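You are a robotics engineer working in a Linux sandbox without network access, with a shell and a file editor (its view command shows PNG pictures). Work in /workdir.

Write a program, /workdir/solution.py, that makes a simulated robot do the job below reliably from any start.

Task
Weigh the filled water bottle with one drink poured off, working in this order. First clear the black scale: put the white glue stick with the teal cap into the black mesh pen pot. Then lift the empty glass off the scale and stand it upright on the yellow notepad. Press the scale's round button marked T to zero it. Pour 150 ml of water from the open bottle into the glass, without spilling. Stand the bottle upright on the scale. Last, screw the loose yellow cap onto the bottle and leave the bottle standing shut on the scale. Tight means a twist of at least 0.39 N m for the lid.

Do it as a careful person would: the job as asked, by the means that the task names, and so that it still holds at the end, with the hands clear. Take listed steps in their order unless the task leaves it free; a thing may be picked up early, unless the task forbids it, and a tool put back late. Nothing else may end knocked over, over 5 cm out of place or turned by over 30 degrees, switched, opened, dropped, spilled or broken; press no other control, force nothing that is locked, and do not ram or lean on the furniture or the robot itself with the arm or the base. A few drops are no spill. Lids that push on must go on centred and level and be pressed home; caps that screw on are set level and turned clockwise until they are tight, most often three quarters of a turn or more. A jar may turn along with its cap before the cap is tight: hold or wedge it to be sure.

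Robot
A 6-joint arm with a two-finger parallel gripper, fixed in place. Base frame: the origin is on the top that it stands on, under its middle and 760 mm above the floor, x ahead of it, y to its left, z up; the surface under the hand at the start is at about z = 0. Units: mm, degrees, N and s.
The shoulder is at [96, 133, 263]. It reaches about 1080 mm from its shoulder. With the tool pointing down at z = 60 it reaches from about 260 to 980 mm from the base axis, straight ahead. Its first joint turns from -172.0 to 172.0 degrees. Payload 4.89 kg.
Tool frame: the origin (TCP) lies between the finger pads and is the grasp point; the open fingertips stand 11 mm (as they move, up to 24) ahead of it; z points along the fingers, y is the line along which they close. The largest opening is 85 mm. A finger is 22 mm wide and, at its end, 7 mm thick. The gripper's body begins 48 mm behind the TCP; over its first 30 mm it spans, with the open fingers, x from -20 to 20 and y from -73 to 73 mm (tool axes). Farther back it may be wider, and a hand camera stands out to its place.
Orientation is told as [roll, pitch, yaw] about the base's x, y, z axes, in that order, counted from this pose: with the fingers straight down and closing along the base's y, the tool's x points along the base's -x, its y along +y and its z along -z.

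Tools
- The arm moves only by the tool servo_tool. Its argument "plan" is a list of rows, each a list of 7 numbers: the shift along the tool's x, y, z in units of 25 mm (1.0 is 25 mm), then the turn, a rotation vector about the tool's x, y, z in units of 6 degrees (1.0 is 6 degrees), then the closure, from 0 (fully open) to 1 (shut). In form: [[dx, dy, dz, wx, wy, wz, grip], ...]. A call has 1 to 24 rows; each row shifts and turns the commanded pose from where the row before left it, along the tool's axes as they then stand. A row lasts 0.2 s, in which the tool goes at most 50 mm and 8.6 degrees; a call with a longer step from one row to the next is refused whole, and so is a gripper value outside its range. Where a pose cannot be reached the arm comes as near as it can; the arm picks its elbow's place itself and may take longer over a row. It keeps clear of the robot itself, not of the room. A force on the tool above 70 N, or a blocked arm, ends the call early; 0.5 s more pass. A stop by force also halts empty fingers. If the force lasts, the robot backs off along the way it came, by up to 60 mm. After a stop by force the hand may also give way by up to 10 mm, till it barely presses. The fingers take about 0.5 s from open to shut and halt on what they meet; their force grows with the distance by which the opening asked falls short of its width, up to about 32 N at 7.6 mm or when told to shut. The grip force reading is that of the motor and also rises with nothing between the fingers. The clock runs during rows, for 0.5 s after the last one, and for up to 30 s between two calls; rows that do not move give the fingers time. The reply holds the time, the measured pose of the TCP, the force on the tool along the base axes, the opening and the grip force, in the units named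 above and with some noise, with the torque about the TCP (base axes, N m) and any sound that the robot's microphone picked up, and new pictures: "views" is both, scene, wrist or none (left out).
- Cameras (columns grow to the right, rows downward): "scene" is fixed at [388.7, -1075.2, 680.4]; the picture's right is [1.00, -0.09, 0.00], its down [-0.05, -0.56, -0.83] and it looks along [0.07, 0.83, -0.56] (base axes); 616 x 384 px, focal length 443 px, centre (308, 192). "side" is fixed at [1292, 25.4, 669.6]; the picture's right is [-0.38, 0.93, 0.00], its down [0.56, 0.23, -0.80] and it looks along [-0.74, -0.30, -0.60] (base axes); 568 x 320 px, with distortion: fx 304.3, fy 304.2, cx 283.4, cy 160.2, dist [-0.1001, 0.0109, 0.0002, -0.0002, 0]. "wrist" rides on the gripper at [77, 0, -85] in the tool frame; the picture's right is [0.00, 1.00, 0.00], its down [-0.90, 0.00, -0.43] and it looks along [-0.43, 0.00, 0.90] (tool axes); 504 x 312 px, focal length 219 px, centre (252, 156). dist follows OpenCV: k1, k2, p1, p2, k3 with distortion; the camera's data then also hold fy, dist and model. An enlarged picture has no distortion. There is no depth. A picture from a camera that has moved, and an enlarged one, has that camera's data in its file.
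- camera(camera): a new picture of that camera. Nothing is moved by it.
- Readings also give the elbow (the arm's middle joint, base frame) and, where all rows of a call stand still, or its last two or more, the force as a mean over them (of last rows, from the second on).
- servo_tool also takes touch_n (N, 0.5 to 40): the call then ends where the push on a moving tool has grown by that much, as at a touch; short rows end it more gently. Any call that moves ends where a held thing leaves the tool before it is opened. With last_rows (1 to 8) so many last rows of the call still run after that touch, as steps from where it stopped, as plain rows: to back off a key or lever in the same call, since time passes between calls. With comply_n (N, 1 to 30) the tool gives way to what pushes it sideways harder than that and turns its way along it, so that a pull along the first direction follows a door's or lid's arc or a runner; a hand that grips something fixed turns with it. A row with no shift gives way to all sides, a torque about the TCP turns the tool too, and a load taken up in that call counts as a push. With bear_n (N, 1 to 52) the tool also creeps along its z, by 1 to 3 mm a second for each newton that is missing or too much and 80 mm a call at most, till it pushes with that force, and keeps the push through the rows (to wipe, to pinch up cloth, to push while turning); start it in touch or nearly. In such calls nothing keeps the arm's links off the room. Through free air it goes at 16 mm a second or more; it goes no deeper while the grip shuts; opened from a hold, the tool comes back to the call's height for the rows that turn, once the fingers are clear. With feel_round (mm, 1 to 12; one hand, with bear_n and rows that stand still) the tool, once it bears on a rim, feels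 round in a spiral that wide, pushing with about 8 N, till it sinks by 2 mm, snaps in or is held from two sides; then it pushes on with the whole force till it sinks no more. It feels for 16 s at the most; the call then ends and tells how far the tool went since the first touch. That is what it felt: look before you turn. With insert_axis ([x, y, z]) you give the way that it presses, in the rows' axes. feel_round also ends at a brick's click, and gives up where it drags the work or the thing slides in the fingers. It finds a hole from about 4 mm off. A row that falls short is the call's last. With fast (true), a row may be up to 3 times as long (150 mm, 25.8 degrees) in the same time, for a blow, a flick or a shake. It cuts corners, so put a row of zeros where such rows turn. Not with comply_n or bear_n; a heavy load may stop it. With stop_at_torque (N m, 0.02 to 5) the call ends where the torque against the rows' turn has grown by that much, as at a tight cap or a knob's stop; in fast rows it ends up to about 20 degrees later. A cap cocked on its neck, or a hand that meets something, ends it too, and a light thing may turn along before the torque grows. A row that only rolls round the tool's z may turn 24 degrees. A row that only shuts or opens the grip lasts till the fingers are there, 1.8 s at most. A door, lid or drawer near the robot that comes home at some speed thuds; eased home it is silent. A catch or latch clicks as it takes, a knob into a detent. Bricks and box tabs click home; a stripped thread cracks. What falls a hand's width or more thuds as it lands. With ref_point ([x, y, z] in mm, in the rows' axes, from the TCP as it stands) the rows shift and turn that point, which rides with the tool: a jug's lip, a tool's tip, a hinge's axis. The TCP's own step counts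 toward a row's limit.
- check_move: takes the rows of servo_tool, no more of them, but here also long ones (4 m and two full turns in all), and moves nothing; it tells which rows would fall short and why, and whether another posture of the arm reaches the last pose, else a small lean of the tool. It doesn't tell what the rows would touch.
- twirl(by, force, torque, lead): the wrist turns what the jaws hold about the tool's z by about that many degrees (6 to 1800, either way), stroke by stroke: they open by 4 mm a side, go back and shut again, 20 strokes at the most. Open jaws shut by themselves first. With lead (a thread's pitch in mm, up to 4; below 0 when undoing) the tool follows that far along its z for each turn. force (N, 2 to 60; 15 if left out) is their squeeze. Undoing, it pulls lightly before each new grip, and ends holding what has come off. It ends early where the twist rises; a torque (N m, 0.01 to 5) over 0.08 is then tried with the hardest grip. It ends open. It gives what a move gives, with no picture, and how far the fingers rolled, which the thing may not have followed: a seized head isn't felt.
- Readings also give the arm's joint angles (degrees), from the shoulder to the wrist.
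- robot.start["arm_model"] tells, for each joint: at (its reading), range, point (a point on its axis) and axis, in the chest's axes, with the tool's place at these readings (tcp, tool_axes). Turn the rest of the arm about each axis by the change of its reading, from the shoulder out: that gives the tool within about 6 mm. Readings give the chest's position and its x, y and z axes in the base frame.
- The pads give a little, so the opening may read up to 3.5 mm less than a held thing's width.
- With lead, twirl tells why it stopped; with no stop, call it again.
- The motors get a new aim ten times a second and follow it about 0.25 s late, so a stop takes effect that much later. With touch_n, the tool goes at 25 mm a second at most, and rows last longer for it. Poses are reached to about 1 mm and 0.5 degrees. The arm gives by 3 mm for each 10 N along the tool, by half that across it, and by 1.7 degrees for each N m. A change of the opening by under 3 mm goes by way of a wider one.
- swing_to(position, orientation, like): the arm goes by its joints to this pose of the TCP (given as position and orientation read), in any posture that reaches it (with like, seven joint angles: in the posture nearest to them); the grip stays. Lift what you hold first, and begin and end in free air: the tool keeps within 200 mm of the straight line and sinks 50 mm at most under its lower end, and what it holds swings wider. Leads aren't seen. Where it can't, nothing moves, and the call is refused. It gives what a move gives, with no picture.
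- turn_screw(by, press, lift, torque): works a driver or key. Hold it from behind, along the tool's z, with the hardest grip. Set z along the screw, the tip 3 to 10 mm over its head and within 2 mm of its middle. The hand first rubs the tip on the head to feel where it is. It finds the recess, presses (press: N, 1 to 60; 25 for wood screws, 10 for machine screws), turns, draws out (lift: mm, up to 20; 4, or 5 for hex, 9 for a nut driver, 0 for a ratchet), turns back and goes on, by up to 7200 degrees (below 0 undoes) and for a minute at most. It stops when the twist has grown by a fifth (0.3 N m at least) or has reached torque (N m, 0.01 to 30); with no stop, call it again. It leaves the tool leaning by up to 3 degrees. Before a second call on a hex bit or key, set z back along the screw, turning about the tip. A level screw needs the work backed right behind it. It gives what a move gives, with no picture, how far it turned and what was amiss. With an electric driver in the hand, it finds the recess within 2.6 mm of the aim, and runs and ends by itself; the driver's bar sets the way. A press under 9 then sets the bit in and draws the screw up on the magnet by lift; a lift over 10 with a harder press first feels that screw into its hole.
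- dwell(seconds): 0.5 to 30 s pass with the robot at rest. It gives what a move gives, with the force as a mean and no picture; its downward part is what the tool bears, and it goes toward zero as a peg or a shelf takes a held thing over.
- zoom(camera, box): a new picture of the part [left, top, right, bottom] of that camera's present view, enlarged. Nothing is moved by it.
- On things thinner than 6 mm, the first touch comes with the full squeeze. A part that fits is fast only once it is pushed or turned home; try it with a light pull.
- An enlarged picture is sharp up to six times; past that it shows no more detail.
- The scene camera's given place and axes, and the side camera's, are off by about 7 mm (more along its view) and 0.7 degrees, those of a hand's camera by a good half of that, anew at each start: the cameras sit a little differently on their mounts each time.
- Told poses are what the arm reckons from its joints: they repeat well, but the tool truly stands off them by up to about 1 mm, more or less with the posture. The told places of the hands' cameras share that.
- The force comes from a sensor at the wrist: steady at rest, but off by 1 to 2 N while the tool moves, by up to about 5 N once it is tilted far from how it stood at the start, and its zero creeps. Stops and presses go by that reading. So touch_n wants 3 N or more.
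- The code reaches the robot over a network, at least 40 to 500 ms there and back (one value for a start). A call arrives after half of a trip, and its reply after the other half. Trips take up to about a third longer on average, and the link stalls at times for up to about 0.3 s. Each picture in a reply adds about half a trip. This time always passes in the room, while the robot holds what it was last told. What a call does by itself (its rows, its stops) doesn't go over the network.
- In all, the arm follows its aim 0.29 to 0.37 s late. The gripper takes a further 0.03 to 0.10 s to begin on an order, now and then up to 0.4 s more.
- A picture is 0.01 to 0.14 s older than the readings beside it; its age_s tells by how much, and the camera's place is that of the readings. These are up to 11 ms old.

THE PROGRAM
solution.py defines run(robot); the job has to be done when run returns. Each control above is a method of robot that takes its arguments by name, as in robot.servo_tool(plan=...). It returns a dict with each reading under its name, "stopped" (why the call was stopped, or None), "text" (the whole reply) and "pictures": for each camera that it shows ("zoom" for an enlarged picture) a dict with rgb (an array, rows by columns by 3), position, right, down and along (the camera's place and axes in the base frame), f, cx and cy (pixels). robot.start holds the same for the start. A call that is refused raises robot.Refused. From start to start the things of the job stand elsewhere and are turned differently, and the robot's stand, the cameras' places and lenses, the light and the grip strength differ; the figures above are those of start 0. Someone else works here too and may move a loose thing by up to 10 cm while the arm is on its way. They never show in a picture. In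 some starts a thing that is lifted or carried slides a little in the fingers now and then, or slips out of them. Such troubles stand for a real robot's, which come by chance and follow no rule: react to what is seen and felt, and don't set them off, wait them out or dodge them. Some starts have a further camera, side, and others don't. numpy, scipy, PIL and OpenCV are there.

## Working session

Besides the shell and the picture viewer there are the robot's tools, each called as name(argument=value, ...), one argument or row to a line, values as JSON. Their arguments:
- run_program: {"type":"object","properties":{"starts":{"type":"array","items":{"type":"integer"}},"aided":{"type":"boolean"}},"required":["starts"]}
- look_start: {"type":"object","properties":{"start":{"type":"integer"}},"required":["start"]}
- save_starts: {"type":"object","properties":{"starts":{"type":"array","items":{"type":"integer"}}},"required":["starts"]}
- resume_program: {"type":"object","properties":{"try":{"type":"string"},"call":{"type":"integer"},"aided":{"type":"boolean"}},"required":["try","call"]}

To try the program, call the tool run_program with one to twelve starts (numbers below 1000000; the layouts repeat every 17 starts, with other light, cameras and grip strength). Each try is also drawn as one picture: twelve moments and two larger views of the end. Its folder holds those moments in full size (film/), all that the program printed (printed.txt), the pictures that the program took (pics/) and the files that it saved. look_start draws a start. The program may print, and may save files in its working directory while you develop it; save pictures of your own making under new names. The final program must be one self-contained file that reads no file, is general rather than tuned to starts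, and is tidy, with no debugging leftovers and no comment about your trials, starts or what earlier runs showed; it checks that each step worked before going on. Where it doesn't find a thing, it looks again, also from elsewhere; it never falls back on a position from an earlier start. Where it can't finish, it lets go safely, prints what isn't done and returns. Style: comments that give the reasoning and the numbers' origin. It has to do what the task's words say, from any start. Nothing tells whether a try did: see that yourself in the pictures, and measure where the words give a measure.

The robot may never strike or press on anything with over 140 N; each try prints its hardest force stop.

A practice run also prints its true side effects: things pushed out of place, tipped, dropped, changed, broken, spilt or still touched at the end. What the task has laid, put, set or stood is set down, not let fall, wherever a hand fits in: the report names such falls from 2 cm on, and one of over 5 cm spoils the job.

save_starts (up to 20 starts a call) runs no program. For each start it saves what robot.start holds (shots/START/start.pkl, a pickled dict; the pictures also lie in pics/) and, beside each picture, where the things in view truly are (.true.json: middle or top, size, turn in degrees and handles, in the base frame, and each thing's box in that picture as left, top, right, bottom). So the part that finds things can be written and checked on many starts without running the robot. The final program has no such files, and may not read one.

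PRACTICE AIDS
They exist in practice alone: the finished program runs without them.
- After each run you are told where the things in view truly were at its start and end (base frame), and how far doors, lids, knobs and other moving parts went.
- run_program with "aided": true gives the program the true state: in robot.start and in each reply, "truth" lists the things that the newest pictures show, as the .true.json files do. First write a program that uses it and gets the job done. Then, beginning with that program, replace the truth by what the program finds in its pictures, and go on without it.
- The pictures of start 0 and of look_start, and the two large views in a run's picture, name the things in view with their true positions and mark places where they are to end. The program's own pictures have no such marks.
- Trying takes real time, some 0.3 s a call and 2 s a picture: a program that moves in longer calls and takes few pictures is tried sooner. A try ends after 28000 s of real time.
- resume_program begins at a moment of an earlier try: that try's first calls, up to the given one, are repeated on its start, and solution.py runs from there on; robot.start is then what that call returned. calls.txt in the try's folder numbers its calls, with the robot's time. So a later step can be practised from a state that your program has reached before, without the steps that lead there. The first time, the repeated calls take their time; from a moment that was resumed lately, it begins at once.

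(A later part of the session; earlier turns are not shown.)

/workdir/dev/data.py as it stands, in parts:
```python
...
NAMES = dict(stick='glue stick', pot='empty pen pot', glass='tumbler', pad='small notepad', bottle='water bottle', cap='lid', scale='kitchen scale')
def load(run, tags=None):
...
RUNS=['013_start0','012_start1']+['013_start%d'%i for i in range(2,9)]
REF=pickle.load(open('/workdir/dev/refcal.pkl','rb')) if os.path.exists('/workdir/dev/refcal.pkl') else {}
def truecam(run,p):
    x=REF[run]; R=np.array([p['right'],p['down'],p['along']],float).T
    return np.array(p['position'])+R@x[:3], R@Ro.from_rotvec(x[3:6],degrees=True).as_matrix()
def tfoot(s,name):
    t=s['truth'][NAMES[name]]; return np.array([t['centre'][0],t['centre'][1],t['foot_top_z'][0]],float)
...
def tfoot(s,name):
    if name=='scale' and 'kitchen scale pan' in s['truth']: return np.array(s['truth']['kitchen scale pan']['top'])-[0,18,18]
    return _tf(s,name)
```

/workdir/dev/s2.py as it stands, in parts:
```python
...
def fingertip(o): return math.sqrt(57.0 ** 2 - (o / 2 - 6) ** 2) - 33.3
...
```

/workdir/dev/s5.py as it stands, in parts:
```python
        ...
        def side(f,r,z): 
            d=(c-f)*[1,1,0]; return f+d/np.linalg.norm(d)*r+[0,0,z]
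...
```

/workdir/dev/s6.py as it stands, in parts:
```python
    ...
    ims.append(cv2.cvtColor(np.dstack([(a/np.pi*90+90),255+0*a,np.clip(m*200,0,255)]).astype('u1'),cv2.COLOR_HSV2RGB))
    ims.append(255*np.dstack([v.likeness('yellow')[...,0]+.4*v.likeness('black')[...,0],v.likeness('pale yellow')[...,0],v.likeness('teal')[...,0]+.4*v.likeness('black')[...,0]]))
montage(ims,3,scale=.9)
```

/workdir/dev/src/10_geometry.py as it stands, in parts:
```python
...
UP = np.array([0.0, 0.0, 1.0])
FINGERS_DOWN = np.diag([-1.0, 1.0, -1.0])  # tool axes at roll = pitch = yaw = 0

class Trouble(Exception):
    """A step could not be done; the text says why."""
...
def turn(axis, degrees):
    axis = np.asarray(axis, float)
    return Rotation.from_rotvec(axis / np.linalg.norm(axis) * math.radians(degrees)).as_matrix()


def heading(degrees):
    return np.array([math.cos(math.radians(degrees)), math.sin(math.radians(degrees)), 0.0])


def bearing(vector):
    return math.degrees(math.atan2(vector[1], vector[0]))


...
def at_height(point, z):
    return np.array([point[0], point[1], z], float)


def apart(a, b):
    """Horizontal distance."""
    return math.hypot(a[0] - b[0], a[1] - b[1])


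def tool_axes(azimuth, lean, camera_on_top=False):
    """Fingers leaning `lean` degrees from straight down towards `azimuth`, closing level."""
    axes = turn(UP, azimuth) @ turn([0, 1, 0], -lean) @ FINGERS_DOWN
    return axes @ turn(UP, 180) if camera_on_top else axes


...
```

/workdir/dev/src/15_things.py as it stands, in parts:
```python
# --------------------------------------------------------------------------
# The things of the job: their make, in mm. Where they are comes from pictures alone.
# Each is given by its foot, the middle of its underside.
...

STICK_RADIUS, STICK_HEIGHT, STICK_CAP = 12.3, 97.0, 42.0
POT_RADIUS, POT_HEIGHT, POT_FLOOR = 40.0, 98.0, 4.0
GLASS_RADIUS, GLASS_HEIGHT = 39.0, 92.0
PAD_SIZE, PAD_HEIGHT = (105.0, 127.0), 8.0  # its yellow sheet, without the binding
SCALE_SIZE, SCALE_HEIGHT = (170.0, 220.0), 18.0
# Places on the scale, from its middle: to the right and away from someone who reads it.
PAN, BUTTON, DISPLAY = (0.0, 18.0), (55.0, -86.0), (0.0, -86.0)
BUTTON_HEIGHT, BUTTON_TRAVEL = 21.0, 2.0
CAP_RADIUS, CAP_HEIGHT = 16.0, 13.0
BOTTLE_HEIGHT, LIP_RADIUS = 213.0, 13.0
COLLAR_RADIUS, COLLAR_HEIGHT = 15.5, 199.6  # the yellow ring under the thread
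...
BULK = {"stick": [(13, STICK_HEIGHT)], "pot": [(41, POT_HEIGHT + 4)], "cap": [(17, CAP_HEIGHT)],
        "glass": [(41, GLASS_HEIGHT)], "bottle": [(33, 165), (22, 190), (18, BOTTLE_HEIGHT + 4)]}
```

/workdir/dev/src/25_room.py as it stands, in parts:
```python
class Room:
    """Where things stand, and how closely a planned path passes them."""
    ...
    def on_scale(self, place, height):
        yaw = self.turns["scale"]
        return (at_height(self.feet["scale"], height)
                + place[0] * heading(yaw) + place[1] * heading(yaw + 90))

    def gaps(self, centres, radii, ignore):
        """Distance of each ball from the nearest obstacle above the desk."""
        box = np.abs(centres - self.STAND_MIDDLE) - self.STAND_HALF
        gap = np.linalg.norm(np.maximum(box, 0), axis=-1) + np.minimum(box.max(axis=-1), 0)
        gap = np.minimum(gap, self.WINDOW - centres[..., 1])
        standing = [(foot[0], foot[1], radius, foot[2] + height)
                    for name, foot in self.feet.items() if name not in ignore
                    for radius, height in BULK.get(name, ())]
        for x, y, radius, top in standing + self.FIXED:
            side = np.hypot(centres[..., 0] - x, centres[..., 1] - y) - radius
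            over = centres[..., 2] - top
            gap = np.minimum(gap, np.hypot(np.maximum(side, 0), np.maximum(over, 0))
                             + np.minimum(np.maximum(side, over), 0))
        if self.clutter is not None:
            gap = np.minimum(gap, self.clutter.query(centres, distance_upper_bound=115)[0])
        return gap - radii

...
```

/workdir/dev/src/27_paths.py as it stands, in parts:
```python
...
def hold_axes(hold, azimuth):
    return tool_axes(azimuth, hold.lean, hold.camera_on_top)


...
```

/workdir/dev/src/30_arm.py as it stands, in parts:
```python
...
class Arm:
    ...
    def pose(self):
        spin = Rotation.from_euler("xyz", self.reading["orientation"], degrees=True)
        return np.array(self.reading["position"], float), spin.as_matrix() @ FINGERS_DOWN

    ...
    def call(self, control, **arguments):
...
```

View /workdir/v/m.png

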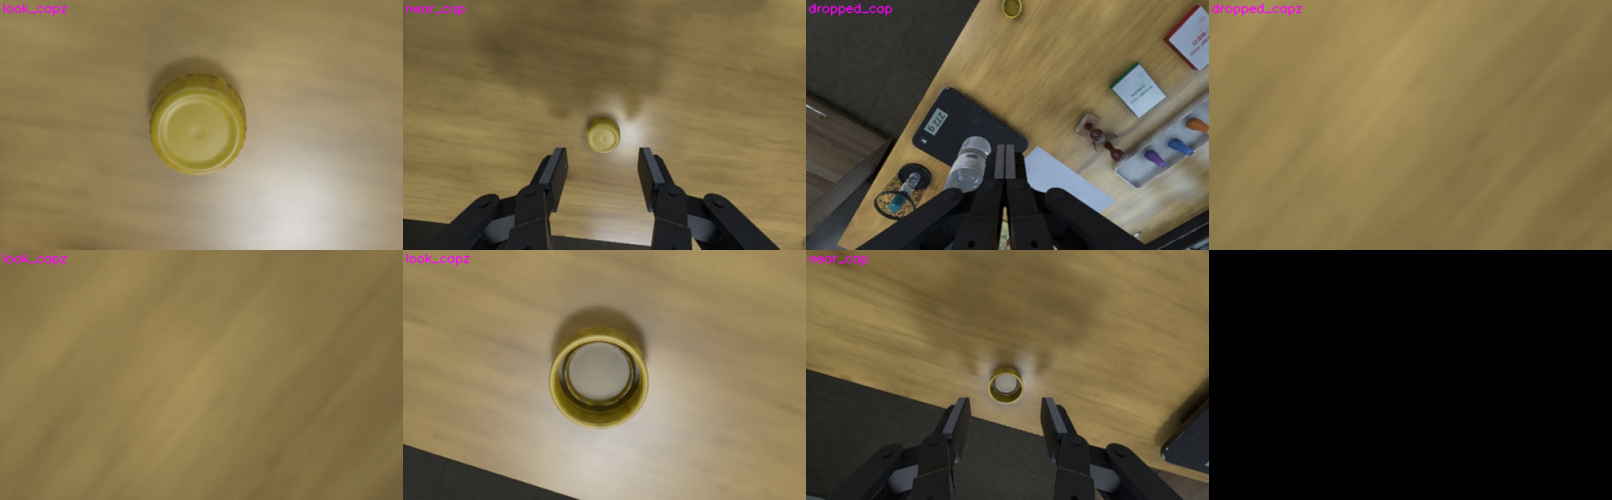

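```bash
cd /workdir/dev; cp -r src src_old2; cat > src/40_views.py <<'E'
# --------------------------------------------------------------------------
# Pictures. All come from the wrist camera, which can be brought close to things.
# --------------------------------------------------------------------------

def log_colours(rgb):
    """Lightness, yellowness and greenness as logarithms, so that shade shifts only the first.

    Greenness is counted from the line between wood and grey, along which glare moves a colour.
    """
    red, green, blue = np.log(rgb + 8).transpose(2, 0, 1)
    yellow = (red + green) / 2 - blue
    return np.dstack([(red + green + blue) / 3, yellow, green - red + 0.36 * yellow])


# Colours as boxes (lowest, highest) of log_colours, counted from the desk's wood, which takes out
# the light's strength and cast. Plain grey then lies at a yellowness of -0.7.
COLOURS = {"black": ((-9, -9, -9), (-0.5, -0.35, 0.15)),
           "teal": ((-9, -9, 0.25), (9, -0.75, 9)),
           "pale yellow": ((-0.15, -0.5, 0.06), (9, -0.05, 0.26)),
           "yellow": ((-9, 0.0, 0.08), (9, 9, 9))}
COLOUR_SOFTNESS = np.array([0.3, 0.2, 0.06])
FAINT_EDGE = 0.025  # an edge's strength that the cameras' grain and the wood's figure also reach


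def blurred(image, pixels):
    return cv2.GaussianBlur(image, (0, 0), pixels)


def sample(image, places):
    """The image's values at an array (rows, columns, 2) of pixel places; zero outside it."""
    return cv2.remap(image, places.astype(np.float32), None, cv2.INTER_LINEAR)


def finger_parts(opening):
    """Corners (tool axes) of the blocks that enclose each finger's pad and the links behind it."""
    tip, half = fingertip(opening), opening / 2
    pad = list(itertools.product((-12, 12), (half - 1, half + 13), (tip + 1, tip - 38)))
    links = [(x, y, z) for x in (-20, 20) for y, z in
             ((half - 3, tip - 40), (half + 18, tip - 36), (half / 2 + 56, tip - 60), (0, -62))]
    return [np.multiply(part, (1, side, 1)) for part in (pad, links) for side in (-1, 1)]


class View:
    """A picture with the pose of the tool that took it, prepared for matching shapes."""

    def __init__(self, picture, tool):
        self.rgb, self.tool = np.asarray(picture["rgb"], np.float32), tool
        self.f, self.middle = picture["f"], np.array([picture["cx"], picture["cy"]]) - 0.5
        self.colours = log_colours(blurred(self.rgb, 0.7))
        self.free = np.ones(self.rgb.shape[:2], np.float32)  # 0 where hand or load hide the room
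        self.position = self.axes = self.wood = None
        self.maps = {}

    def mount(self, pose):
        """Place the camera, given its pose in the tool frame."""
        self.position, self.axes = self.tool[0] + self.tool[1] @ pose[0], self.tool[1] @ pose[1]

    def hide(self, parts):
        """Blank what lies behind blocks that ride on the tool, each given by its corners."""
        for part in parts:
            corners = self.project(self.tool[0] + part @ self.tool[1].T).astype(np.int32)
            cv2.fillConvexPoly(self.free, cv2.convexHull(corners), 0.0)

    def project(self, points):
        """Pixel places of points; those behind the camera land far outside the picture."""
        local = (points - self.position) @ self.axes
        depth = local[..., 2:]
        places = self.middle + self.f * local[..., :2] / np.maximum(depth, 5)
        return np.where(depth > 5, places, -9000)

    def edges(self, blur):
        """Per pixel the edge's direction as a doubled angle, of length near 1 where it is clear.

        Doubling makes dark-to-light edges, light-to-dark edges and thin lines all count alike.
        The strength levels off, so that a faint rim weighs nearly as much as a bright glint.
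        """
        if blur not in self.maps:
            smooth = blurred(self.colours * np.float32([1, 0.8, 1.2]), 0.6 * blur)
            down, right = np.gradient(smooth * blur, axis=(0, 1))
            cos, sin, energy = [blurred(part.sum(axis=2), 0.7 * blur) for part in (
                right ** 2 - down ** 2, 2 * right * down, right ** 2 + down ** 2)]
            scale = self.free / (0.5 * energy + blurred(energy, 2.5 * blur) + FAINT_EDGE ** 2)
            self.maps[blur] = np.dstack([cos * scale, sin * scale, self.free])
        return self.maps[blur]

    def likeness(self, colour):
        """Per pixel, from 0 to 1, how well it fits one of COLOURS."""
        if colour not in self.maps:
            low, high = COLOURS[colour]
            inside = np.minimum(self.colours - self.wood - low, high - (self.colours - self.wood))
            fits = np.clip(0.5 + inside / COLOUR_SOFTNESS, 0, 1).min(axis=2)
            self.maps[colour] = np.dstack([fits * self.free, self.free]).astype(np.float32)
        return self.maps[colour]


E
cat > src/42_shapes.py <<'E'
# --------------------------------------------------------------------------
# Finding things by laying their known shapes over the pictures
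# --------------------------------------------------------------------------

# A mark is a point on a thing, in polar form about its upright axis:
# (height, radius, angle, swing, flare, its edge's direction outward, round and up, weight).
# On a round thing angles count from the camera's side, and `swing` adds that share of the angle
# at which the outline lies. This angle depends on `flare`, the wall's widening per mm of height.

def ring(height, radius, weight=1.0, count=20):
    return [(height, radius, 2 * math.pi * i / count, 0, 0, 0, 1, 0, weight / count)
            for i in range(count)]


def near_arc(height, radius, weight=1.0, count=10):
    return [(height, radius, 0, swing, 0, 0, 1, 0, weight / count)
            for swing in np.linspace(-0.9, 0.9, count)]


def walls(low, high, weight=1.0, count=6):
    """Both outlines between two (height, radius) levels."""
    flare = (high[1] - low[1]) / (high[0] - low[0])
    return [(height, radius, 0, swing, flare, flare, 0, 1, weight / 2 / count)
            for height, radius in np.linspace(low, high, count) for swing in (-1, 1)]


def line(start, end, weight=1.0, count=8):
    dx, dy, dz = np.subtract(end, start) / math.dist(start, end)
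    return [(z, math.hypot(x, y), a, 0, 0, dx * math.cos(a) + dy * math.sin(a),
             dy * math.cos(a) - dx * math.sin(a), dz, weight / count)
            for x, y, z in np.linspace(start, end, count) for a in [math.atan2(y, x)]]


def frame(middle, size, height, corner, weight=1.0, count=8):
    """The sides of a level rectangle, less `corner` mm at each end."""
    (x, y), (a, b), marks = middle, np.divide(size, 2), []
    for s in (-1, 1):
        marks += line((x - a + corner, y + s * b, height), (x + a - corner, y + s * b, height),
                      weight / 4, count)
        marks += line((x + s * a, y - b + corner, height), (x + s * a, y + b - corner, height),
                      weight / 4, count)
    return marks


def spots(points, weight=1.0):
    """Marks for a colour; with a negative weight, the colour should be absent there."""
    return [(z, math.hypot(x, y), math.atan2(y, x), 0, 0, 0, 0, 0, weight / len(points))
            for x, y, z in points]


def circle(height, radius, angles=range(0, 360, 45)):
    return [radius * heading(angle) + height * UP for angle in angles]


def grid(xs, ys, height):
    return [(x, y, height) for x in xs for y in ys]


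class Shape:
    """The edges and coloured spots by which a thing is known.

    `grain` is the size in mm of the finest detail that matters: pictures are blurred to it.
    `enough` is the least fit that is believed, about two thirds of a clear sighting's.
    `focus` is the (height, half width) to be enlarged. A shape that is not round has `turns`,
    the bearings worth trying.
    """

    def __init__(self, edges, colours=None, grain=1.0, enough=0.0, focus=None, turns=None):
        self.edges = np.array(edges, float)
        self.colours = {name: np.array(marks, float) for name, marks in (colours or {}).items()}
        self.grain, self.enough, self.focus, self.turns = grain, enough, focus, turns

    def place(self, marks, view, feet, axes):
        """Points and directions of the marks for an array of poses, and their weights."""
        height, radius, angle, swing, flare, outward, around, up, weight = marks.T
        angle, weight = np.tile(angle, (len(feet), 1)), np.tile(weight, (len(feet), 1))
        if self.turns is None:
            x, y, z = np.einsum("ni,nij->jn", view.position - feet, axes)[:, :, None]
            share = (radius + flare * (z - height)) / (np.hypot(x, y) + 1e-6)
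            outline = np.arccos(np.clip(share, -1, 1))
            angle += np.arctan2(y, x) + swing * outline
            weight *= np.where(swing == 0, 1, np.minimum(outline, 1))  # from above no wall shows
        cos, sin, into_base = np.cos(angle), np.sin(angle), axes.transpose(0, 2, 1)
        points = np.dstack([radius * cos, radius * sin, height + 0 * cos])
        ways = np.dstack([outward * cos - around * sin, outward * sin + around * cos, up + 0 * cos])
        return feet[:, None] + points @ into_base, ways @ into_base, weight

    def edge_fit(self, views, feet, axes, grain):
        """For each pose, near 1 if the pictures have edges all along the shape's, 0 by chance."""
        total, seen = 0, 0.25 * self.edges[:, -1].sum()  # little in view is little evidence
        for view in views:
            points, ways, weight = self.place(self.edges, view, feet, axes)
            places = view.project(points)
            du, dv = np.moveaxis(view.project(points + 0.1 * ways) - places, -1, 0)
            pixels = grain * view.f / np.linalg.norm(points[0, 0] - view.position)
            found = sample(view.edges(min(max(round(pixels), 1), 5)), places)
            along = found[..., 0] * (dv ** 2 - du ** 2) - found[..., 1] * 2 * du * dv
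            total += (weight * along / (du ** 2 + dv ** 2 + 1e-12)).sum(axis=1)
            seen += (weight * found[..., 2]).sum(axis=1)
        return total / seen

    def colour_fit(self, views, feet, axes):
        """For each pose, up to 1 if the colours are where they belong and nowhere else."""
        total, seen = np.zeros(len(feet)), 0.25
        for view, (colour, marks) in itertools.product(views, self.colours.items()):
            points, _, weight = self.place(marks, view, feet, axes)
            found = sample(view.likeness(colour), view.project(points))
            total += (weight * found[..., 0]).sum(axis=1)
            seen += (np.maximum(weight, 0) * found[..., 1]).sum(axis=1)
        return total / seen

    def best_pose(self, views, poses, ranges, steps):
        """The best Sighting among poses(points), for points of a lattice over `ranges`.

        Colours sift the lattice first, since they are cheap and change slowly. The few best
        places are then climbed, with the pictures blurred less and less.
        """
        def fit(points, grain):
            feet, axes = poses(points)
            return np.nan_to_num(self.edge_fit(views, feet, axes, grain)
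                                 + 0.5 * self.colour_fit(views, feet, axes))

        def in_parts(function, points):
            return np.concatenate([function(points[i:i + 4000])
                                   for i in range(0, len(points), 4000)])

        steps, peaks = np.array(steps, float), []
        points = np.stack(np.meshgrid(*[np.arange(low, high + 1e-3, step or 1) for (low, high), step
                                        in zip(ranges, steps)]), axis=-1).reshape(-1, len(steps))
        if self.colours and len(points) > 2000:
            sifted = in_parts(lambda p: self.colour_fit(views, *poses(p)), points)
            points = points[np.argsort(-sifted)[:2000]]
        fits = in_parts(lambda p: fit(p, steps[0] / 1.5), points)
        for _ in range(4):
            start = points[np.argmax(fits)]
            fits[(np.abs(points - start) <= 3 * steps).all(axis=1)] = -9
            near, _ = climb(lambda p: fit(p, 2 * self.grain), start, steps / 2, 2)
            peaks.append(climb(lambda p: fit(p, self.grain), near, steps / 4, 5))
        point, best = max(peaks, key=lambda peak: peak[1])
        feet, axes = poses(point[None])
        return Sighting(feet[0], axes[0], best / self.enough)


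Sighting = namedtuple("Sighting", "foot axes belief")  # believed from a belief of 1 on


def climb(fit, start, steps, rounds):
    """Maximise fit(array of points) over a shrinking lattice round the best point so far."""
    lattice = np.array(list(itertools.product(*[(0, -s, s) if s else (0,) for s in steps])))
    for size in np.repeat(0.6 ** np.arange(rounds), 2):
        points = start + size * lattice
        fits = fit(points)
        start = points[np.argmax(fits)]
    return start, fits.max()


SHAPES = {
    "scale": Shape(
        frame((0, 0), SCALE_SIZE, SCALE_HEIGHT, 20)
        + frame(DISPLAY, DISPLAY_SIZE, SCALE_HEIGHT, 3, 0.5, 4),
        {"black": spots(grid((-70, 70), (-45, 20, 80), SCALE_HEIGHT))
         + spots(grid((-100, 100), (-70, 70), 0) + grid((-50, 50), (-125, 125), 0), -1)},
        grain=2.0, enough=0.8, focus=(SCALE_HEIGHT, 150), turns=360),
    "pad": Shape(
        frame((0, 0), PAD_SIZE, PAD_HEIGHT, 4),
        {"pale yellow": spots(grid((-43, 43), (-54, 0, 54), PAD_HEIGHT))
         + spots(grid((-63, 63), (-40, 40), 0) + grid((-30, 30), (-75, 75), 0), -1)},
        grain=1.6, enough=0.65, focus=(PAD_HEIGHT, 100), turns=180),
    "pot": Shape(
        ring(POT_HEIGHT - 2, POT_RADIUS, 1, 24) + ring(POT_FLOOR, POT_RADIUS, 0.6)
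        + walls((10, POT_RADIUS), (90, POT_RADIUS), 0.4),
        {"black": spots(circle(POT_FLOOR, 27))},
        grain=1.6, enough=0.65, focus=(55, 80)),
    "bottle": Shape(
        near_arc(COLLAR_HEIGHT - 1.9, COLLAR_RADIUS, 0.5) + near_arc(COLLAR_HEIGHT + 1.9, 15.2, 0.5)
        + ring(BOTTLE_HEIGHT - 0.5, 12.2, 0.5) + walls((12, 31.7), (128, 31.7), 0.8, 8)
        + walls((146, 27.5), (182, 14.6), 0.5),
        {"yellow": spots(circle(COLLAR_HEIGHT, COLLAR_RADIUS, range(-80, 81, 20)))
         + spots([(0, 0, BOTTLE_HEIGHT), (22, 0, 160), (12, 20, 190), (12, -20, 190)], -1)},
        grain=0.8, enough=0.38, focus=(COLLAR_HEIGHT, 45)),
    "glass": Shape(
        ring(GLASS_HEIGHT, 38.5, 1, 32) + near_arc(2, 35.7, 0.3) + walls((6, 36), (80, 39.3), 0.5),
        grain=1.2, enough=0.33, focus=(60, 75)),
    "stick": Shape(
        ring(94.5, STICK_RADIUS, 0.6, 12) + near_arc(STICK_HEIGHT - STICK_CAP, STICK_RADIUS, 0.3, 6)
        + near_arc(0.5, STICK_RADIUS, 0.3, 6) + walls((5, STICK_RADIUS), (90, STICK_RADIUS)),
        {"teal": spots(grid([11], (-4, 4), 66) + grid([11], (-4, 4), 88) + grid([6], (-4, 4), 95))
         + spots(circle(STICK_HEIGHT, 22, (-100, 100)) + [(12, 0, 15)], -1)},
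        grain=0.8, enough=0.62, focus=(55, 65)),
    "cap": Shape(
        ring(11, 15.2) + near_arc(0, CAP_RADIUS, 0.5) + ring(12.5, 10.3, 0.4, 12),
        {"yellow": spots(circle(CAP_HEIGHT, 12) + grid([15], (-5, 5), 6))
         + spots(circle(5, 26), -1)},
        grain=0.5, enough=0.5, focus=(8, 35)),
}

# The pads of the open fingers, in tool axes: both long edges and both ends of the light side
# that faces the camera, and the tip and far edge of the gripping face.
FINGERS = Shape([mark for s in (-1, 1) for mark in
                 line((11, 49.4 * s, 6), (11, 49.7 * s, -24))
                 + line((11, 44.1 * s, 6), (11, 44.2 * s, -24))
                 + line((11, 44.8 * s, -25.8), (11, 48.3 * s, -25.8), 0.7)
                 + line((10.4, 43.5 * s, 9.7), (10.4, 48.5 * s, 9.7), 0.4)
                 + line((6, 42.4 * s, 10.5), (-6, 42.4 * s, 10.5), 0.7)
                 + line((-11, 43.1 * s, 5), (-11, 43.0 * s, -22))],
                grain=0.5, enough=0.45, turns=0)


E
cat > src/44_stereo.py <<'E'
# --------------------------------------------------------------------------
# Obstacles, by stereo from pictures taken side by side
# --------------------------------------------------------------------------

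def surface_points(view, others):
    """Points on whatever `view` shows, found by sweeping a plane from 170 mm to infinity.

    A pixel counts where all the other views agree with it at one depth and at no other.
    """
    def lens(v):
        return np.array([[v.f, 0, v.middle[0]], [0, v.f, v.middle[1]], [0, 0, 1]])

    def mean(image):
        return blurred(image, 2.2)

    baseline = max(np.linalg.norm(other.position - view.position) for other in others)
    nearness = np.arange(1 / 170, -1e-4, -0.7 / (view.f * baseline))  # 1 / depth, 0.7 px apart
    rays, own = np.linalg.inv(lens(view)), blurred(view.colours[..., 0], 0.6)
    own_mean = mean(own)
    own_spread = mean(own * own) - own_mean ** 2 + 0.008 ** 2  # the last term is the grain's
    match = np.ones((len(nearness), *own.shape), np.float32)
    for other in others:
        image = np.dstack([blurred(other.colours[..., 0], 0.6), other.free])
        spin, shift = other.axes.T @ view.axes, other.axes.T @ (view.position - other.position)
        for layer, near in zip(match, nearness):
            grey, free = cv2.split(cv2.warpPerspective(
                image, lens(other) @ (spin + np.outer(shift, near * UP)) @ rays, own.shape[::-1],
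                flags=cv2.INTER_LINEAR | cv2.WARP_INVERSE_MAP))
            grey_mean = mean(grey)
            alike = (2 * (mean(grey * own) - grey_mean * own_mean)
                     / (own_spread + mean(grey * grey) - grey_mean ** 2))
            np.minimum(layer, np.where(mean(free) > 0.98, alike, 0), out=layer)
    best, top = match.argmax(axis=0), match.max(axis=0)
    for offset in range(-5, 6):
        np.put_along_axis(match, np.clip(best + offset, 0, len(match) - 1)[None], -1, axis=0)
    down, across = np.gradient(own)
    sure = ((top > 0.6) & (top - match.max(axis=0) > 0.15) & (mean(view.free) > 0.98)
            & (mean(across ** 2) > 0.2 * mean(down ** 2))  # an edge along the baseline has no depth
            & (nearness[best] > 1 / 1100))                 # farther than the arm reaches
    layers = np.where(sure, best, -99).astype(np.int16)
    cv2.filterSpeckles(layers, -99, 40, 1)  # chance matches come in specks; real edges are long
    rows, columns = np.nonzero(layers >= 0)
    local = np.c_[columns, rows, np.ones(len(rows))] @ rays.T / nearness[best[rows, columns], None]
    return view.position + local @ view.axes.T


def clutter_points(rows, room):
    """Points on what stands on the desk besides the job's things, from rows of views."""
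    clouds = []
    for left, middle, right in [row[i:i + 3] for row in rows for i in range(len(row) - 2)]:
        points = surface_points(middle, (left, right))
        # The scale's gloss and what stands on it throw false points all round it.
        by_scale = np.linalg.norm(points - room.on_scale((0, 0), 30), axis=1) < 165
        points = points[(points[:, 2] > 35) & ~by_scale & (room.gaps(points, 0, ()) > 35)]
        cells, counts = np.unique(np.round(points / 10), axis=0, return_counts=True)
        clouds.append(10 * cells[counts >= 2])
    # Other false points do not come back in a second sweep.
    kept = np.vstack([cloud[cKDTree(np.vstack(clouds[:i] + clouds[i + 1:])).query(cloud)[0] < 25]
                      for i, cloud in enumerate(clouds)])
    # Tall things were seen from afar and in part only, so they are made 20 mm wider.
    tall = kept[kept[:, 2] > 150]
    return np.vstack([kept] + [tall + 20 * heading(angle) for angle in range(0, 360, 60)])


E
cat > src/46_eye.py <<'E'
# --------------------------------------------------------------------------
# Looking
# --------------------------------------------------------------------------

class Lost(Trouble):
    """A thing is not to be seen where it was, nor near there."""


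def row_of_views(first, last, count, azimuth, lean=0):
    """Tool poses side by side, given by the camera's (x, y), with the hand above all things."""
    axes = tool_axes(azimuth, lean)
    return [(at_height(place, 510) - axes @ [77, 0, -85], axes)
            for place in np.linspace(first, last, count)]


# The desk's free strip lies to the robot's right. It is seen from both sides, since a tall thing
# hides a small one. Two more rows look outward, for tall things such as a lamp.
OUTWARD_ROWS = [row_of_views((525, -164), (565, -276), 3, 20, 50),
                row_of_views((602, -351), (700, -420), 3, 55, 50)]
DESK_ROWS = [row_of_views((740, -420), (290, -420), 7, 90),
             row_of_views((280, -200), (720, -170), 5, -90)]
OTHER_ROWS = [row_of_views((700, -450), (700, -150), 3, 0),
              row_of_views((480, 0), (260, -480), 4, -20)]
DESK = ((50, 1150), (-560, 200))  # the part of it that the arm could reach, as x and y ranges
NUDGE = 115.0  # things may be moved by up to 100 mm while the arm is on its way


class Eye:
    """Takes pictures and keeps the room up to date from them."""

    def __init__(self, arm, room):
        self.arm, self.room, self.wood = arm, room, None
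        told, (position, axes) = arm.reading["pictures"]["wrist"], arm.pose
        camera = np.transpose([told["right"], told["down"], told["along"]])
        self.mount = (axes.T @ (told["position"] - position),
                      Rotation.from_matrix(axes.T @ camera).as_matrix())

    # ---- pictures ----

    def shoot(self, box=None):
        if box is None:
            self.arm.call("camera", camera="wrist")
        else:
            self.arm.call("zoom", camera="wrist", box=box)
        return View(self.arm.reading["pictures"]["wrist" if box is None else "zoom"], self.arm.pose)

    def prepared(self, view, load=()):
        view.wood = self.wood
        view.mount(self.mount)
        view.hide(finger_parts(self.arm.width))
        if len(load):
            view.hide([np.vstack([ball[:3] + 0.8 * ball[3] * CUBE for ball in load])])
        return view

    def enlarged(self, view, point, half, load=()):
        """Views for a close look: the given one, and if it gains anything an enlargement."""
        size = np.array(view.free.shape[::-1])
        reach = size / size[1] * max(half * view.f / np.linalg.norm(point - view.position), 30)
        if reach[1] > 0.4 * size[1]:
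            return [view]
        middle = np.clip(view.project(point), reach + 1, size - reach - 1)
        return [view, self.prepared(self.shoot([*map(float, middle - reach),
                                                *map(float, middle + reach)]), load)]

    # ---- the camera's true seat ----

    def calibrate(self, views):
        """Find the wood's colour, and the camera's place from where it sees the open fingers.

        The told place is off by several mm, but the glass leaves the fingers 3 mm a side.
        In the mean of several views the fingers stay sharp and the room melts away.
        """
        colours = np.vstack([view.colours[:150:2, ::2].reshape(-1, 3) for view in views])
        self.wood = np.median(colours[colours[:, 1] > np.percentile(colours[:, 1], 90) - 0.2], 0)
        mean = View({"rgb": np.mean([view.rgb for view in views], axis=0), "f": views[0].f,
                     "cx": views[0].middle[0] + 0.5, "cy": views[0].middle[1] + 0.5},
                    (np.zeros(3), np.eye(3)))
        mean.mount(self.mount)

        def poses(points):  # a shift in the camera's axes, and a roll about its line of sight
            roll = np.outer(points[:, 3], mean.axes[:, 2])
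            return points[:, :3] @ mean.axes.T, Rotation.from_rotvec(roll, degrees=True).as_matrix()

        seen = FINGERS.best_pose([mean], poses, ((-14, 14), (-14, 14), (-20, 20), (0, 0)),
                                 (1.5, 1.5, 2, 0.8))
        if seen.belief >= 1:
            self.mount = seen.axes.T @ (self.mount[0] - seen.foot), seen.axes.T @ self.mount[1]

    def level(self, one_side, other_side):
        """Take out the camera's tilt, which shifts things opposite ways in opposite views."""
        for _ in range(3):
            pairs = [[self.find(name, views, self.room.feet[name], 9)
                      for views in (one_side, other_side)] for name in ("scale", "pad", "pot")]
            misses = [a.foot - b.foot for a, b in pairs if min(a.belief, b.belief) > 0.8]
            if not misses:
                return
            view = one_side[0]
            right, down, _ = view.axes.T @ np.median(misses, axis=0) / 2 / view.tool[0][2]
            # Turning about the TCP leaves the fingers where they were seen.
            spin = Rotation.from_rotvec(self.mount[1] @ [down, -right, 0]).as_matrix()
            self.mount = spin @ self.mount[0], spin @ self.mount[1]
            for view in one_side + other_side:
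                view.mount(self.mount)

    # ---- finding things ----

    def find(self, name, views, around=None, reach=NUDGE):
        """The best Sighting of a standing thing near a place, or anywhere on the desk."""
        def poses(points):
            return (np.c_[points[:, :2], self.room.ground(name, points[:, :2])],
                    Rotation.from_euler("z", points[:, 2], degrees=True).as_matrix())

        shape = SHAPES[name]
        ranges = DESK if around is None else [(c - reach, c + reach) for c in around[:2]]
        step = 6 * shape.grain if shape.turns else 3.0
        return shape.best_pose(views, poses, (*ranges, (0, shape.turns or 0)),
                               (step, step, 10 if shape.turns else 0))

    def note(self, name, seen):
        self.room.feet[name] = seen.foot
        self.room.turns[name] = bearing(seen.axes[:, 0])

    def find_all(self, views, names):
        """Look for each thing where it is expected, then everywhere; returns those not found."""
        missing = []
        for name in names:
            expected = self.room.feet.get(name)
            if expected is None and name in ("stick", "glass"):
                expected = self.room.feet.get("scale")
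            seen = self.find(name, views, expected, 150)
            if seen.belief < 1 and expected is not None:
                seen = self.find(name, views)
            if seen.belief < 1:
                missing.append(name)
            else:
                self.note(name, seen)
        return missing

    def check(self, name, load=()):
        """Look at one thing from where the hand is; returns how far from its place it was seen."""
        wide, before = self.prepared(self.shoot(), load), self.room.feet[name]
        height, half = SHAPES[name].focus
        # A faint thing may lose to a look-alike in the wide picture, so its old place is tried too.
        for reach in (NUDGE, 9):
            guess = self.find(name, [wide], before, reach)
            views = self.enlarged(wide, guess.foot + height * guess.axes[:, 2], half, load)
            seen = self.find(name, views, guess.foot, 6)
            if seen.belief >= 1:
                self.note(name, seen)
                return apart(seen.foot, before)
        raise Lost(f"the {name} is not where it was")

    def teal_in_pot(self):
        """Whether the stick's cap shows in the pot's mouth, however the stick leans there."""
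        view = self.prepared(self.shoot())
        inside = [point for height in (65, 85) for radius in (0, 14, 28)
                  for point in circle(height, radius)]
        found = sample(view.likeness("teal"), view.project(self.room.feet["pot"] + [inside]))
        return found[..., 0].sum() > 2

    def bottle_in_hand(self, hold):
        """The held bottle's (mouth, axis) in tool axes: it may have slid or swung in the grip."""
        view = self.prepared(self.shoot())
        tcp, axes = view.tool
        upright = axes @ hold_axes(hold, 0).T

        def poses(points):  # along its axis, across it between the pads, and the swing
            swung = Rotation.from_rotvec(np.outer(points[:, 2], axes[:, 1]), degrees=True)
            held = swung.as_matrix() @ upright
            return (tcp + (points[:, :1] + hold.depth - BOTTLE_HEIGHT) * held[:, :, 2]
                    + points[:, 1:2] * held[:, :, 0]), held

        seen = SHAPES["bottle"].best_pose([view], poses, ((-36, 6), (0, 0), (-14, 14)), (1.5, 0, 1))
        if seen.belief < 1:
            raise Trouble("the bottle is not to be seen in the fingers")
        return axes.T @ (seen.foot + BOTTLE_HEIGHT * seen.axes[:, 2] - tcp), axes.T @ seen.axes[:, 2]


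E
python3 - <<'E'
p='/workdir/dev/src/15_things.py'; s=open(p).read()
s=s.replace("STICK_CAP = 12.3, 97.0, 42.0","STICK_CAP = 12.4, 97.0, 40.0").replace("(170.0, 220.0), 18.0","(167.0, 216.0), 18.0  # its top, inside the rounded edge")
s=s.replace("BUTTON_HEIGHT, BUTTON_TRAVEL = 21.0, 2.0","DISPLAY_SIZE, BUTTON_HEIGHT = (61.0, 25.0), 21.0")
open(p,'w').write(s)
p='/workdir/dev/src/10_geometry.py'; s=open(p).read()
s=s.replace("FINGERS_DOWN =","CUBE = np.array(list(itertools.product((-1.0, 1.0), repeat=3)))\nFINGERS_DOWN =")
open(p,'w').write(s)
p='/workdir/dev/src/25_room.py'; s=open(p).read()
s=s.replace('''    def gaps(self''','''    def within(self, name, size, places):
        """Whether (x, y) places lie on the scale or the pad, given its size."""
        yaw = self.turns[name]
        local = (places - self.feet[name][:2]) @ turn(UP, yaw)[:2, :2]
        return (np.abs(local) <= np.divide(size, 2)).all(axis=-1)

    def ground(self, name, places):
        """The height at which a thing would stand at (x, y) places; NaN where another stands."""
        heights = np.zeros(len(places))
        if name in BULK:
            for base, size, height in (("scale", SCALE_SIZE, SCALE_HEIGHT),
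                                       ("pad", PAD_SIZE, PAD_HEIGHT)):
                if base in self.feet:
                    heights[self.within(base, size, places)] = height
        if name == "glass" and "pot" in self.feet:  # their rims look alike
            heights[np.linalg.norm(places - self.feet["pot"][:2], axis=1) < POT_RADIUS] = np.nan
        return heights

    def gaps(self''')
open(p,'w').write(s)
E
cat > vz.py <<'E'
# offline harness: loads the sources into one namespace
from data import *
import glob as _g
def NOTE(*a): pass
def LOG(*a): pass
for _f in sorted(_g.glob('/workdir/dev/src/[1-5]*.py')): exec(compile(open(_f).read(),_f,'exec'))
NOMINAL=(np.array([77,0,-84.1]),np.array([[0,1,0],[-.9029,0,-.4299],[-.4299,0,.9029]]).T)
def refmount(run):
    x=REF[run]; return NOMINAL[0]+NOMINAL[1]@x[:3], NOMINAL[1]@Ro.from_rotvec(x[3:6],degrees=True).as_matrix()
def tool_of(s):
    if 'exact' in s: return s['pose']
    p=s['pic']; R=np.array([p['right'],p['down'],p['along']],float).T
    U,_,V=np.linalg.svd(R@NOMINAL[1].T); return s['pose'][0],U@V
def mkview(s):
    v=View(s['pic'],tool_of(s)); v.s=s; return v
class FakeArm: width=85.2
def mkeye(mount=NOMINAL,wood=None):
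    e=Eye.__new__(Eye); e.arm=FakeArm(); e.room=Room(); e.mount=mount; e.wood=wood; return e
def prep(eye,v,load=()):
    eye.arm.width=v.s['width']; return eye.prepared(v,load)
def mountvec(m): return np.r_[NOMINAL[1].T@(m[0]-NOMINAL[0]),Ro.from_matrix(NOMINAL[1].T@m[1]).as_rotvec(degrees=True)]
I3=np.eye(3)[None]
def draw(v,shape,foot,axes=None,k=1,img=None,col=(255,0,0),colours=True):
    if img is None: img=cv2.resize(v.rgb,None,fx=k,fy=k,interpolation=cv2.INTER_CUBIC) if k!=1 else v.rgb.copy()
    ax=I3 if axes is None else axes[None]
    p,w,wt=shape.place(shape.edges,v,np.array([foot],float),ax)
    for u in v.project(p)[0]: cv2.circle(img,tuple(((u+.5)*k).astype(int).tolist()),1,col,-1)
    if colours:
      for name,marks in shape.colours.items():
        p,w,wt=shape.place(marks,v,np.array([foot],float),ax)
        for u,x in zip(v.project(p)[0],wt[0]): cv2.circle(img,tuple(((u+.5)*k).astype(int).tolist()),1,(0,255,0) if x>0 else (0,0,255),-1)
    return img
def tpos(s,name):
    f=tfoot(s,name)
    if name=='pad': f=f-10.5*heading(s['truth'][NAMES['pad']]['yaw']+90)
    return f
E
cat > s18.py <<'E'
from vz import *
import time,sys
for run in RUNS:
    t=time.time(); eye=mkeye()
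    B=[mkview(s) for s in load(run,'rowB')]; A=[mkview(s) for s in load(run,'rowA')]
    eye.calibrate(B)
    for v in B+A: prep(eye,v)
    miss=eye.find_all(B+A,['scale','pad','pot']); t1=time.time()-t
    eye.level(B,A); t2=time.time()-t
    out=[]
    for n in SHAPES:
        exp=eye.room.feet.get(n, eye.room.feet['scale'] if n in('stick','glass') else None)
        f=eye.find(n,B+A,exp,150 if n in('stick','glass') else 9); eye.note(n,f); out.append('%s %.1f b%.2f'%(n,apart(f.foot,tpos(A[-1].s,n)),f.belief))
    print(run[-1],miss,np.round(mountvec(eye.mount)-REF[run][:6],2),' | '.join(out),'%.0f %.0f %.0fs'%(t1,t2,time.time()-t),flush=True)
E
python3 s18.py
```

```text
0 [] [ 0.28 -0.24  0.51 -0.05 -0.02  0.05] scale 1.7 b1.45 | pad 1.6 b2.13 | pot 1.2 b1.80 | bottle 1.4 b2.01 | glass 1.6 b1.62 | stick 1.5 b1.77 | cap 2.2 b2.27 6 8 12s
1 [] [-0.17  0.24 -0.14 -0.    0.   -0.12] scale 0.6 b1.39 | pad 0.7 b1.97 | pot 1.7 b1.80 | bottle 0.6 b1.30 | glass 0.9 b1.52 | stick 1.4 b1.37 | cap 0.6 b2.25 7 8 13s
2 [] [ 0.03 -0.03 -0.39 -0.05  0.02 -0.17] scale 0.9 b1.44 | pad 0.8 b2.02 | pot 2.2 b1.85 | bottle 1.2 b1.32 | glass 0.5 b1.45 | stick 1.2 b1.43 | cap 0.7 b1.42 7 8 12s
3 [] [ 0.56 -0.44  0.43 -0.11 -0.1   0.25] scale 2.4 b1.49 | pad 1.9 b2.10 | pot 2.1 b1.88 | bottle 2.4 b1.64 | glass 2.4 b1.85 | stick 1.0 b1.66 | cap 2.7 b2.30 7 8 12s
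4 [] [ 0.12  0.18  0.18 -0.01  0.    0.07] scale 1.8 b1.53 | pad 1.3 b2.07 | pot 0.6 b1.83 | bottle 1.6 b1.84 | glass 1.2 b1.94 | stick 1.1 b1.78 | cap 2.0 b2.26 6 7 12s
5 [] [-0.04  0.04  0.29 -0.01  0.03 -0.14] scale 1.2 b1.38 | pad 2.3 b2.03 | pot 0.8 b1.84 | bottle 1.5 b1.27 | glass 0.9 b1.76 | stick 1.3 b1.49 | cap 3.0 b2.26 7 8 13s
6 [] [-0.01  0.06 -0.15 -0.04  0.02 -0.04] scale 0.7 b1.44 | pad 0.9 b2.08 | pot 0.9 b1.81 | bottle 1.1 b1.47 | glass 0.7 b1.89 | stick 0.9 b1.67 | cap 0.6 b1.37 7 8 12s
7 [] [-0.04 -0.24 -0.28 -0.07  0.    0.03] scale 0.6 b1.56 | pad 0.4 b2.12 | pot 1.1 b1.90 | bottle 0.7 b1.55 | glass 1.2 b1.74 | stick 1.0 b1.77 | cap 0.9 b1.50 7 8 12s
8 [] [-0.22 -0.47 -0.23 -0.11  0.01 -0.01] scale 0.4 b1.47 | pad 0.2 b2.11 | pot 0.6 b1.85 | bottle 0.6 b1.58 | glass 0.7 b1.82 | stick 0.5 b1.72 | cap 0.1 b2.29 6 8 12s
```

```bash
cd /workdir/dev; wc -l src/*.py; tail -30 /workdir/runs/013_start3/log.txt | cut -c1-230; grep -h "heard" /workdir/runs/013_start*/log.txt | sed 's/.*|//' | sort | uniq -c; python3 - <<'E'
import pickle
S=pickle.load(open('/workdir/runs/013_start3/shots.pkl','rb'))
T=S[-1]['truth']
for k in T:
    if 'scale' in k or k in('lid','water bottle'): print(T[k])
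E
```

```text
   84 src/10_geometry.py
   23 src/15_things.py
   99 src/20_kin.py
   75 src/25_room.py
  139 src/27_paths.py
  174 src/28_ways.py
   96 src/30_arm.py
   95 src/40_views.py
  208 src/42_shapes.py
   64 src/44_stereo.py
  178 src/46_eye.py
  227 src/50_job.py
 1462 total
#     bottle in tool [-0.1, -0.1, 145.5] tilt 0 yaw 158.0 
181 277.8 sv touch_n=3.5 7 p 651.6,-347.3,257.8 o 0.1,-0.1,109.7 F -0.1,-0.3,0.5 M 0.05,-0.03,0 w 31.2 39.2
#   moved lid [652.0, -349.0, 252.0] -> [652.0, -348.0, 240.0] tilt 0 yaw -171.0
182 279.7 sv touch_n=3.5 13 p 650.8,-347.5,255.7 o -0.2,0.1,109.7 F 0,0.4,0.1 M -0.05,-0.01,0 w 31.2 39.9 | stopped in row 6: the force on the tool changed by as much as was asked; the commanded pose now lies on the row's line, as
#   moved lid [652.0, -348.0, 240.0] -> [651.0, -348.0, 237.0] tilt 1 yaw -171.0
# touch 5.5
183 283.8 sv bear_n=10 stop_at_torque=0.3 16 p 651.4,-348.2,248.6 o -0.2,-0.2,13.7 F 0.5,-0.3,8.9 M 0.03,0.07,0.05 w 31.2 39.9
#   moved lid [651.0, -348.0, 237.0] -> [651.0, -348.0, 230.0] tilt 0 yaw 93.0
184 287.9 sv bear_n=10 stop_at_torque=0.3 16 p 651.4,-348.7,247.2 o 0,-0.3,-82.1 F -0.2,-1.3,10 M -0.12,0.2,0.03 w 31.2 39.5
185 291.9 sv bear_n=10 stop_at_torque=0.3 16 p 650.6,-348,246.4 o 0.2,0,-178.1 F -1.6,-1,10.9 M 0.18,0.26,0.09 w 31.2 39.6
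186 294.1 sv  1 p 650.5,-347.9,246.5 o 0.1,-0.1,-178.2 F -0.08,-0.24,0.52 M 0.04,-0.02,-0.01 w 51.9 0.1
187 296.2 sv  6 p 651,-348,264 o 0.1,-0.1,-178.2 F 0.3,-0.3,0.2 M 0.04,0.03,-0.01 w 51.9 0.0
188 297.5 sv  1 p 651,-348,264 o 0.2,0.2,-178.2 F 0.18,-0.33,0.24 M -0.01,0.05,-0.01 w 21.1 0.0
189 300.0 sv  8 p 651,-348.1,263.9 o 0.3,-0.3,-34.4 F -0.2,-0.3,-0.1 M 0.04,-0.03,0 w 21.1 0.1
190 301.7 sv touch_n=3.5 4 p 651.1,-347.1,266.4 o 0.3,-0.3,-34.5 F -0.5,-0.3,-0.2 M 0.03,-0.08,0 w 21.1 0.1
191 304.4 sv touch_n=3.5 13 p 650.4,-348.1,257.7 o 0.2,-0.3,-34 F -0.6,0.1,1.4 M 0,-0.08,0 w 21.1 0.1 | stopped in row 10: the force on the tool changed by as much as was asked; the commanded pose now lies on the row's line, as fa
# touch -0.8
192 picture wrist on_cap
#     cap in tool [-0.8, -0.5, 29.7] tilt 0 yaw -98.0 
193 308.4 sv bear_n=52 14 p 652.3,-348.6,256.2 o 0.1,-0.7,-33.9 F -2.5,3.85,42.78 M 0.4,0.2,-0.01 w 22.4 9.7
194 310.1 sv  4 p 652.6,-348.2,256 o 0.1,-0.7,-33.9 F -3,5.3,58.6 M 0.42,0.29,-0.02 w 22.8 10.2
195 311.3 dw   p 652.6,-348.2,256 o 0.1,-0.7,-33.9 F -3.09,5.44,58.3 M 0.39,0.28,-0.01 w 22.8 10.6
196 317.4 sv stop_at_torque=0.46 16 p 653.1,-350.8,257 o 1.2,-0.7,-69.6 F -0.7,-0.3,7 M 0.08,0.02,-0.05 w 18.1 0.0 | stopped in row 16: the torque grew by the amount asked; the commanded pose is now the measured one
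197 320.7 sv  12 p 653.4,-350.4,334.9 o 0.9,-0.6,-69.4 F -0.1,-0.2,0.1 M 0.02,-0.02,0 w 21.1 0.0
198 picture wrist shut
#     cap in tool [-0.2, -2.6, 106.9] tilt 0 yaw -133.0 
199 324.7 dw   p 653.5,-350.3,334.7 o 0.9,-0.6,-69.4 F 0.03,-0.37,-0.08 M 0.08,0.01,0.01 w 21.1 0.0
200 picture scene scene
201 picture scene display
# END {'stick': ([997.0, -387.0, 53.0], 56.0, 0), 'pot': ([997.0, -387.0, 49.0], 0.0, 0), 'glass': ([874.0, -135.0, 54.0], 147.0, 0), 'pad': ([875.0, -135.0, 4.0], 3.0, 0), 'bottle': ([653.0, -352.0, 125.0], 99.0, 0), 'cap': ([653
      1  heard: click
      2  heard: click stopped in row 11: the force on the tool changed by as much as was asked; the commanded pose now lies on the row's line, as far along as the tool got
      5  heard: click stopped in row 12: the force on the tool changed by as much as was asked; the commanded pose now lies on the row's line, as far along as the tool got
      1  heard: thud stopped in row 18: the held thing left the tool; the commanded pose is now the measured one
{'name': 'kitchen scale tare button', 'centre': [705.0, -451.0, 19.0], 'handles': [[705.0, -451.0, 21.0]], 'moves': 'slides', 'axis': [0.0, 0.0, -1.0], 'now': -0.0, 'shut_open': [0.0, 2.0]}
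{'name': 'water bottle', 'centre': [653.0, -352.0, 125.0], 'size': [64.0, 64.0, 213.0], 'yaw': 99.0, 'tilt': 0, 'foot_top_z': [18.0, 231.0]}
{'name': 'kitchen scale pan', 'top': [650.0, -347.0, 18.0], 'size': [146.0, 140.0], 'yaw': 0.0}
{'name': 'lid', 'centre': [653.0, -352.0, 228.0], 'size': [32.0, 32.0, 13.0], 'yaw': -133.0, 'tilt': 0, 'foot_top_z': [222.0, 235.0]}
{'name': 'kitchen scale', 'centre': [650.0, -365.0, 9.0], 'size': [170.0, 220.0, 18.0], 'yaw': 0.0, 'tilt': 0, 'foot_top_z': [0.0, 18.0]}
```

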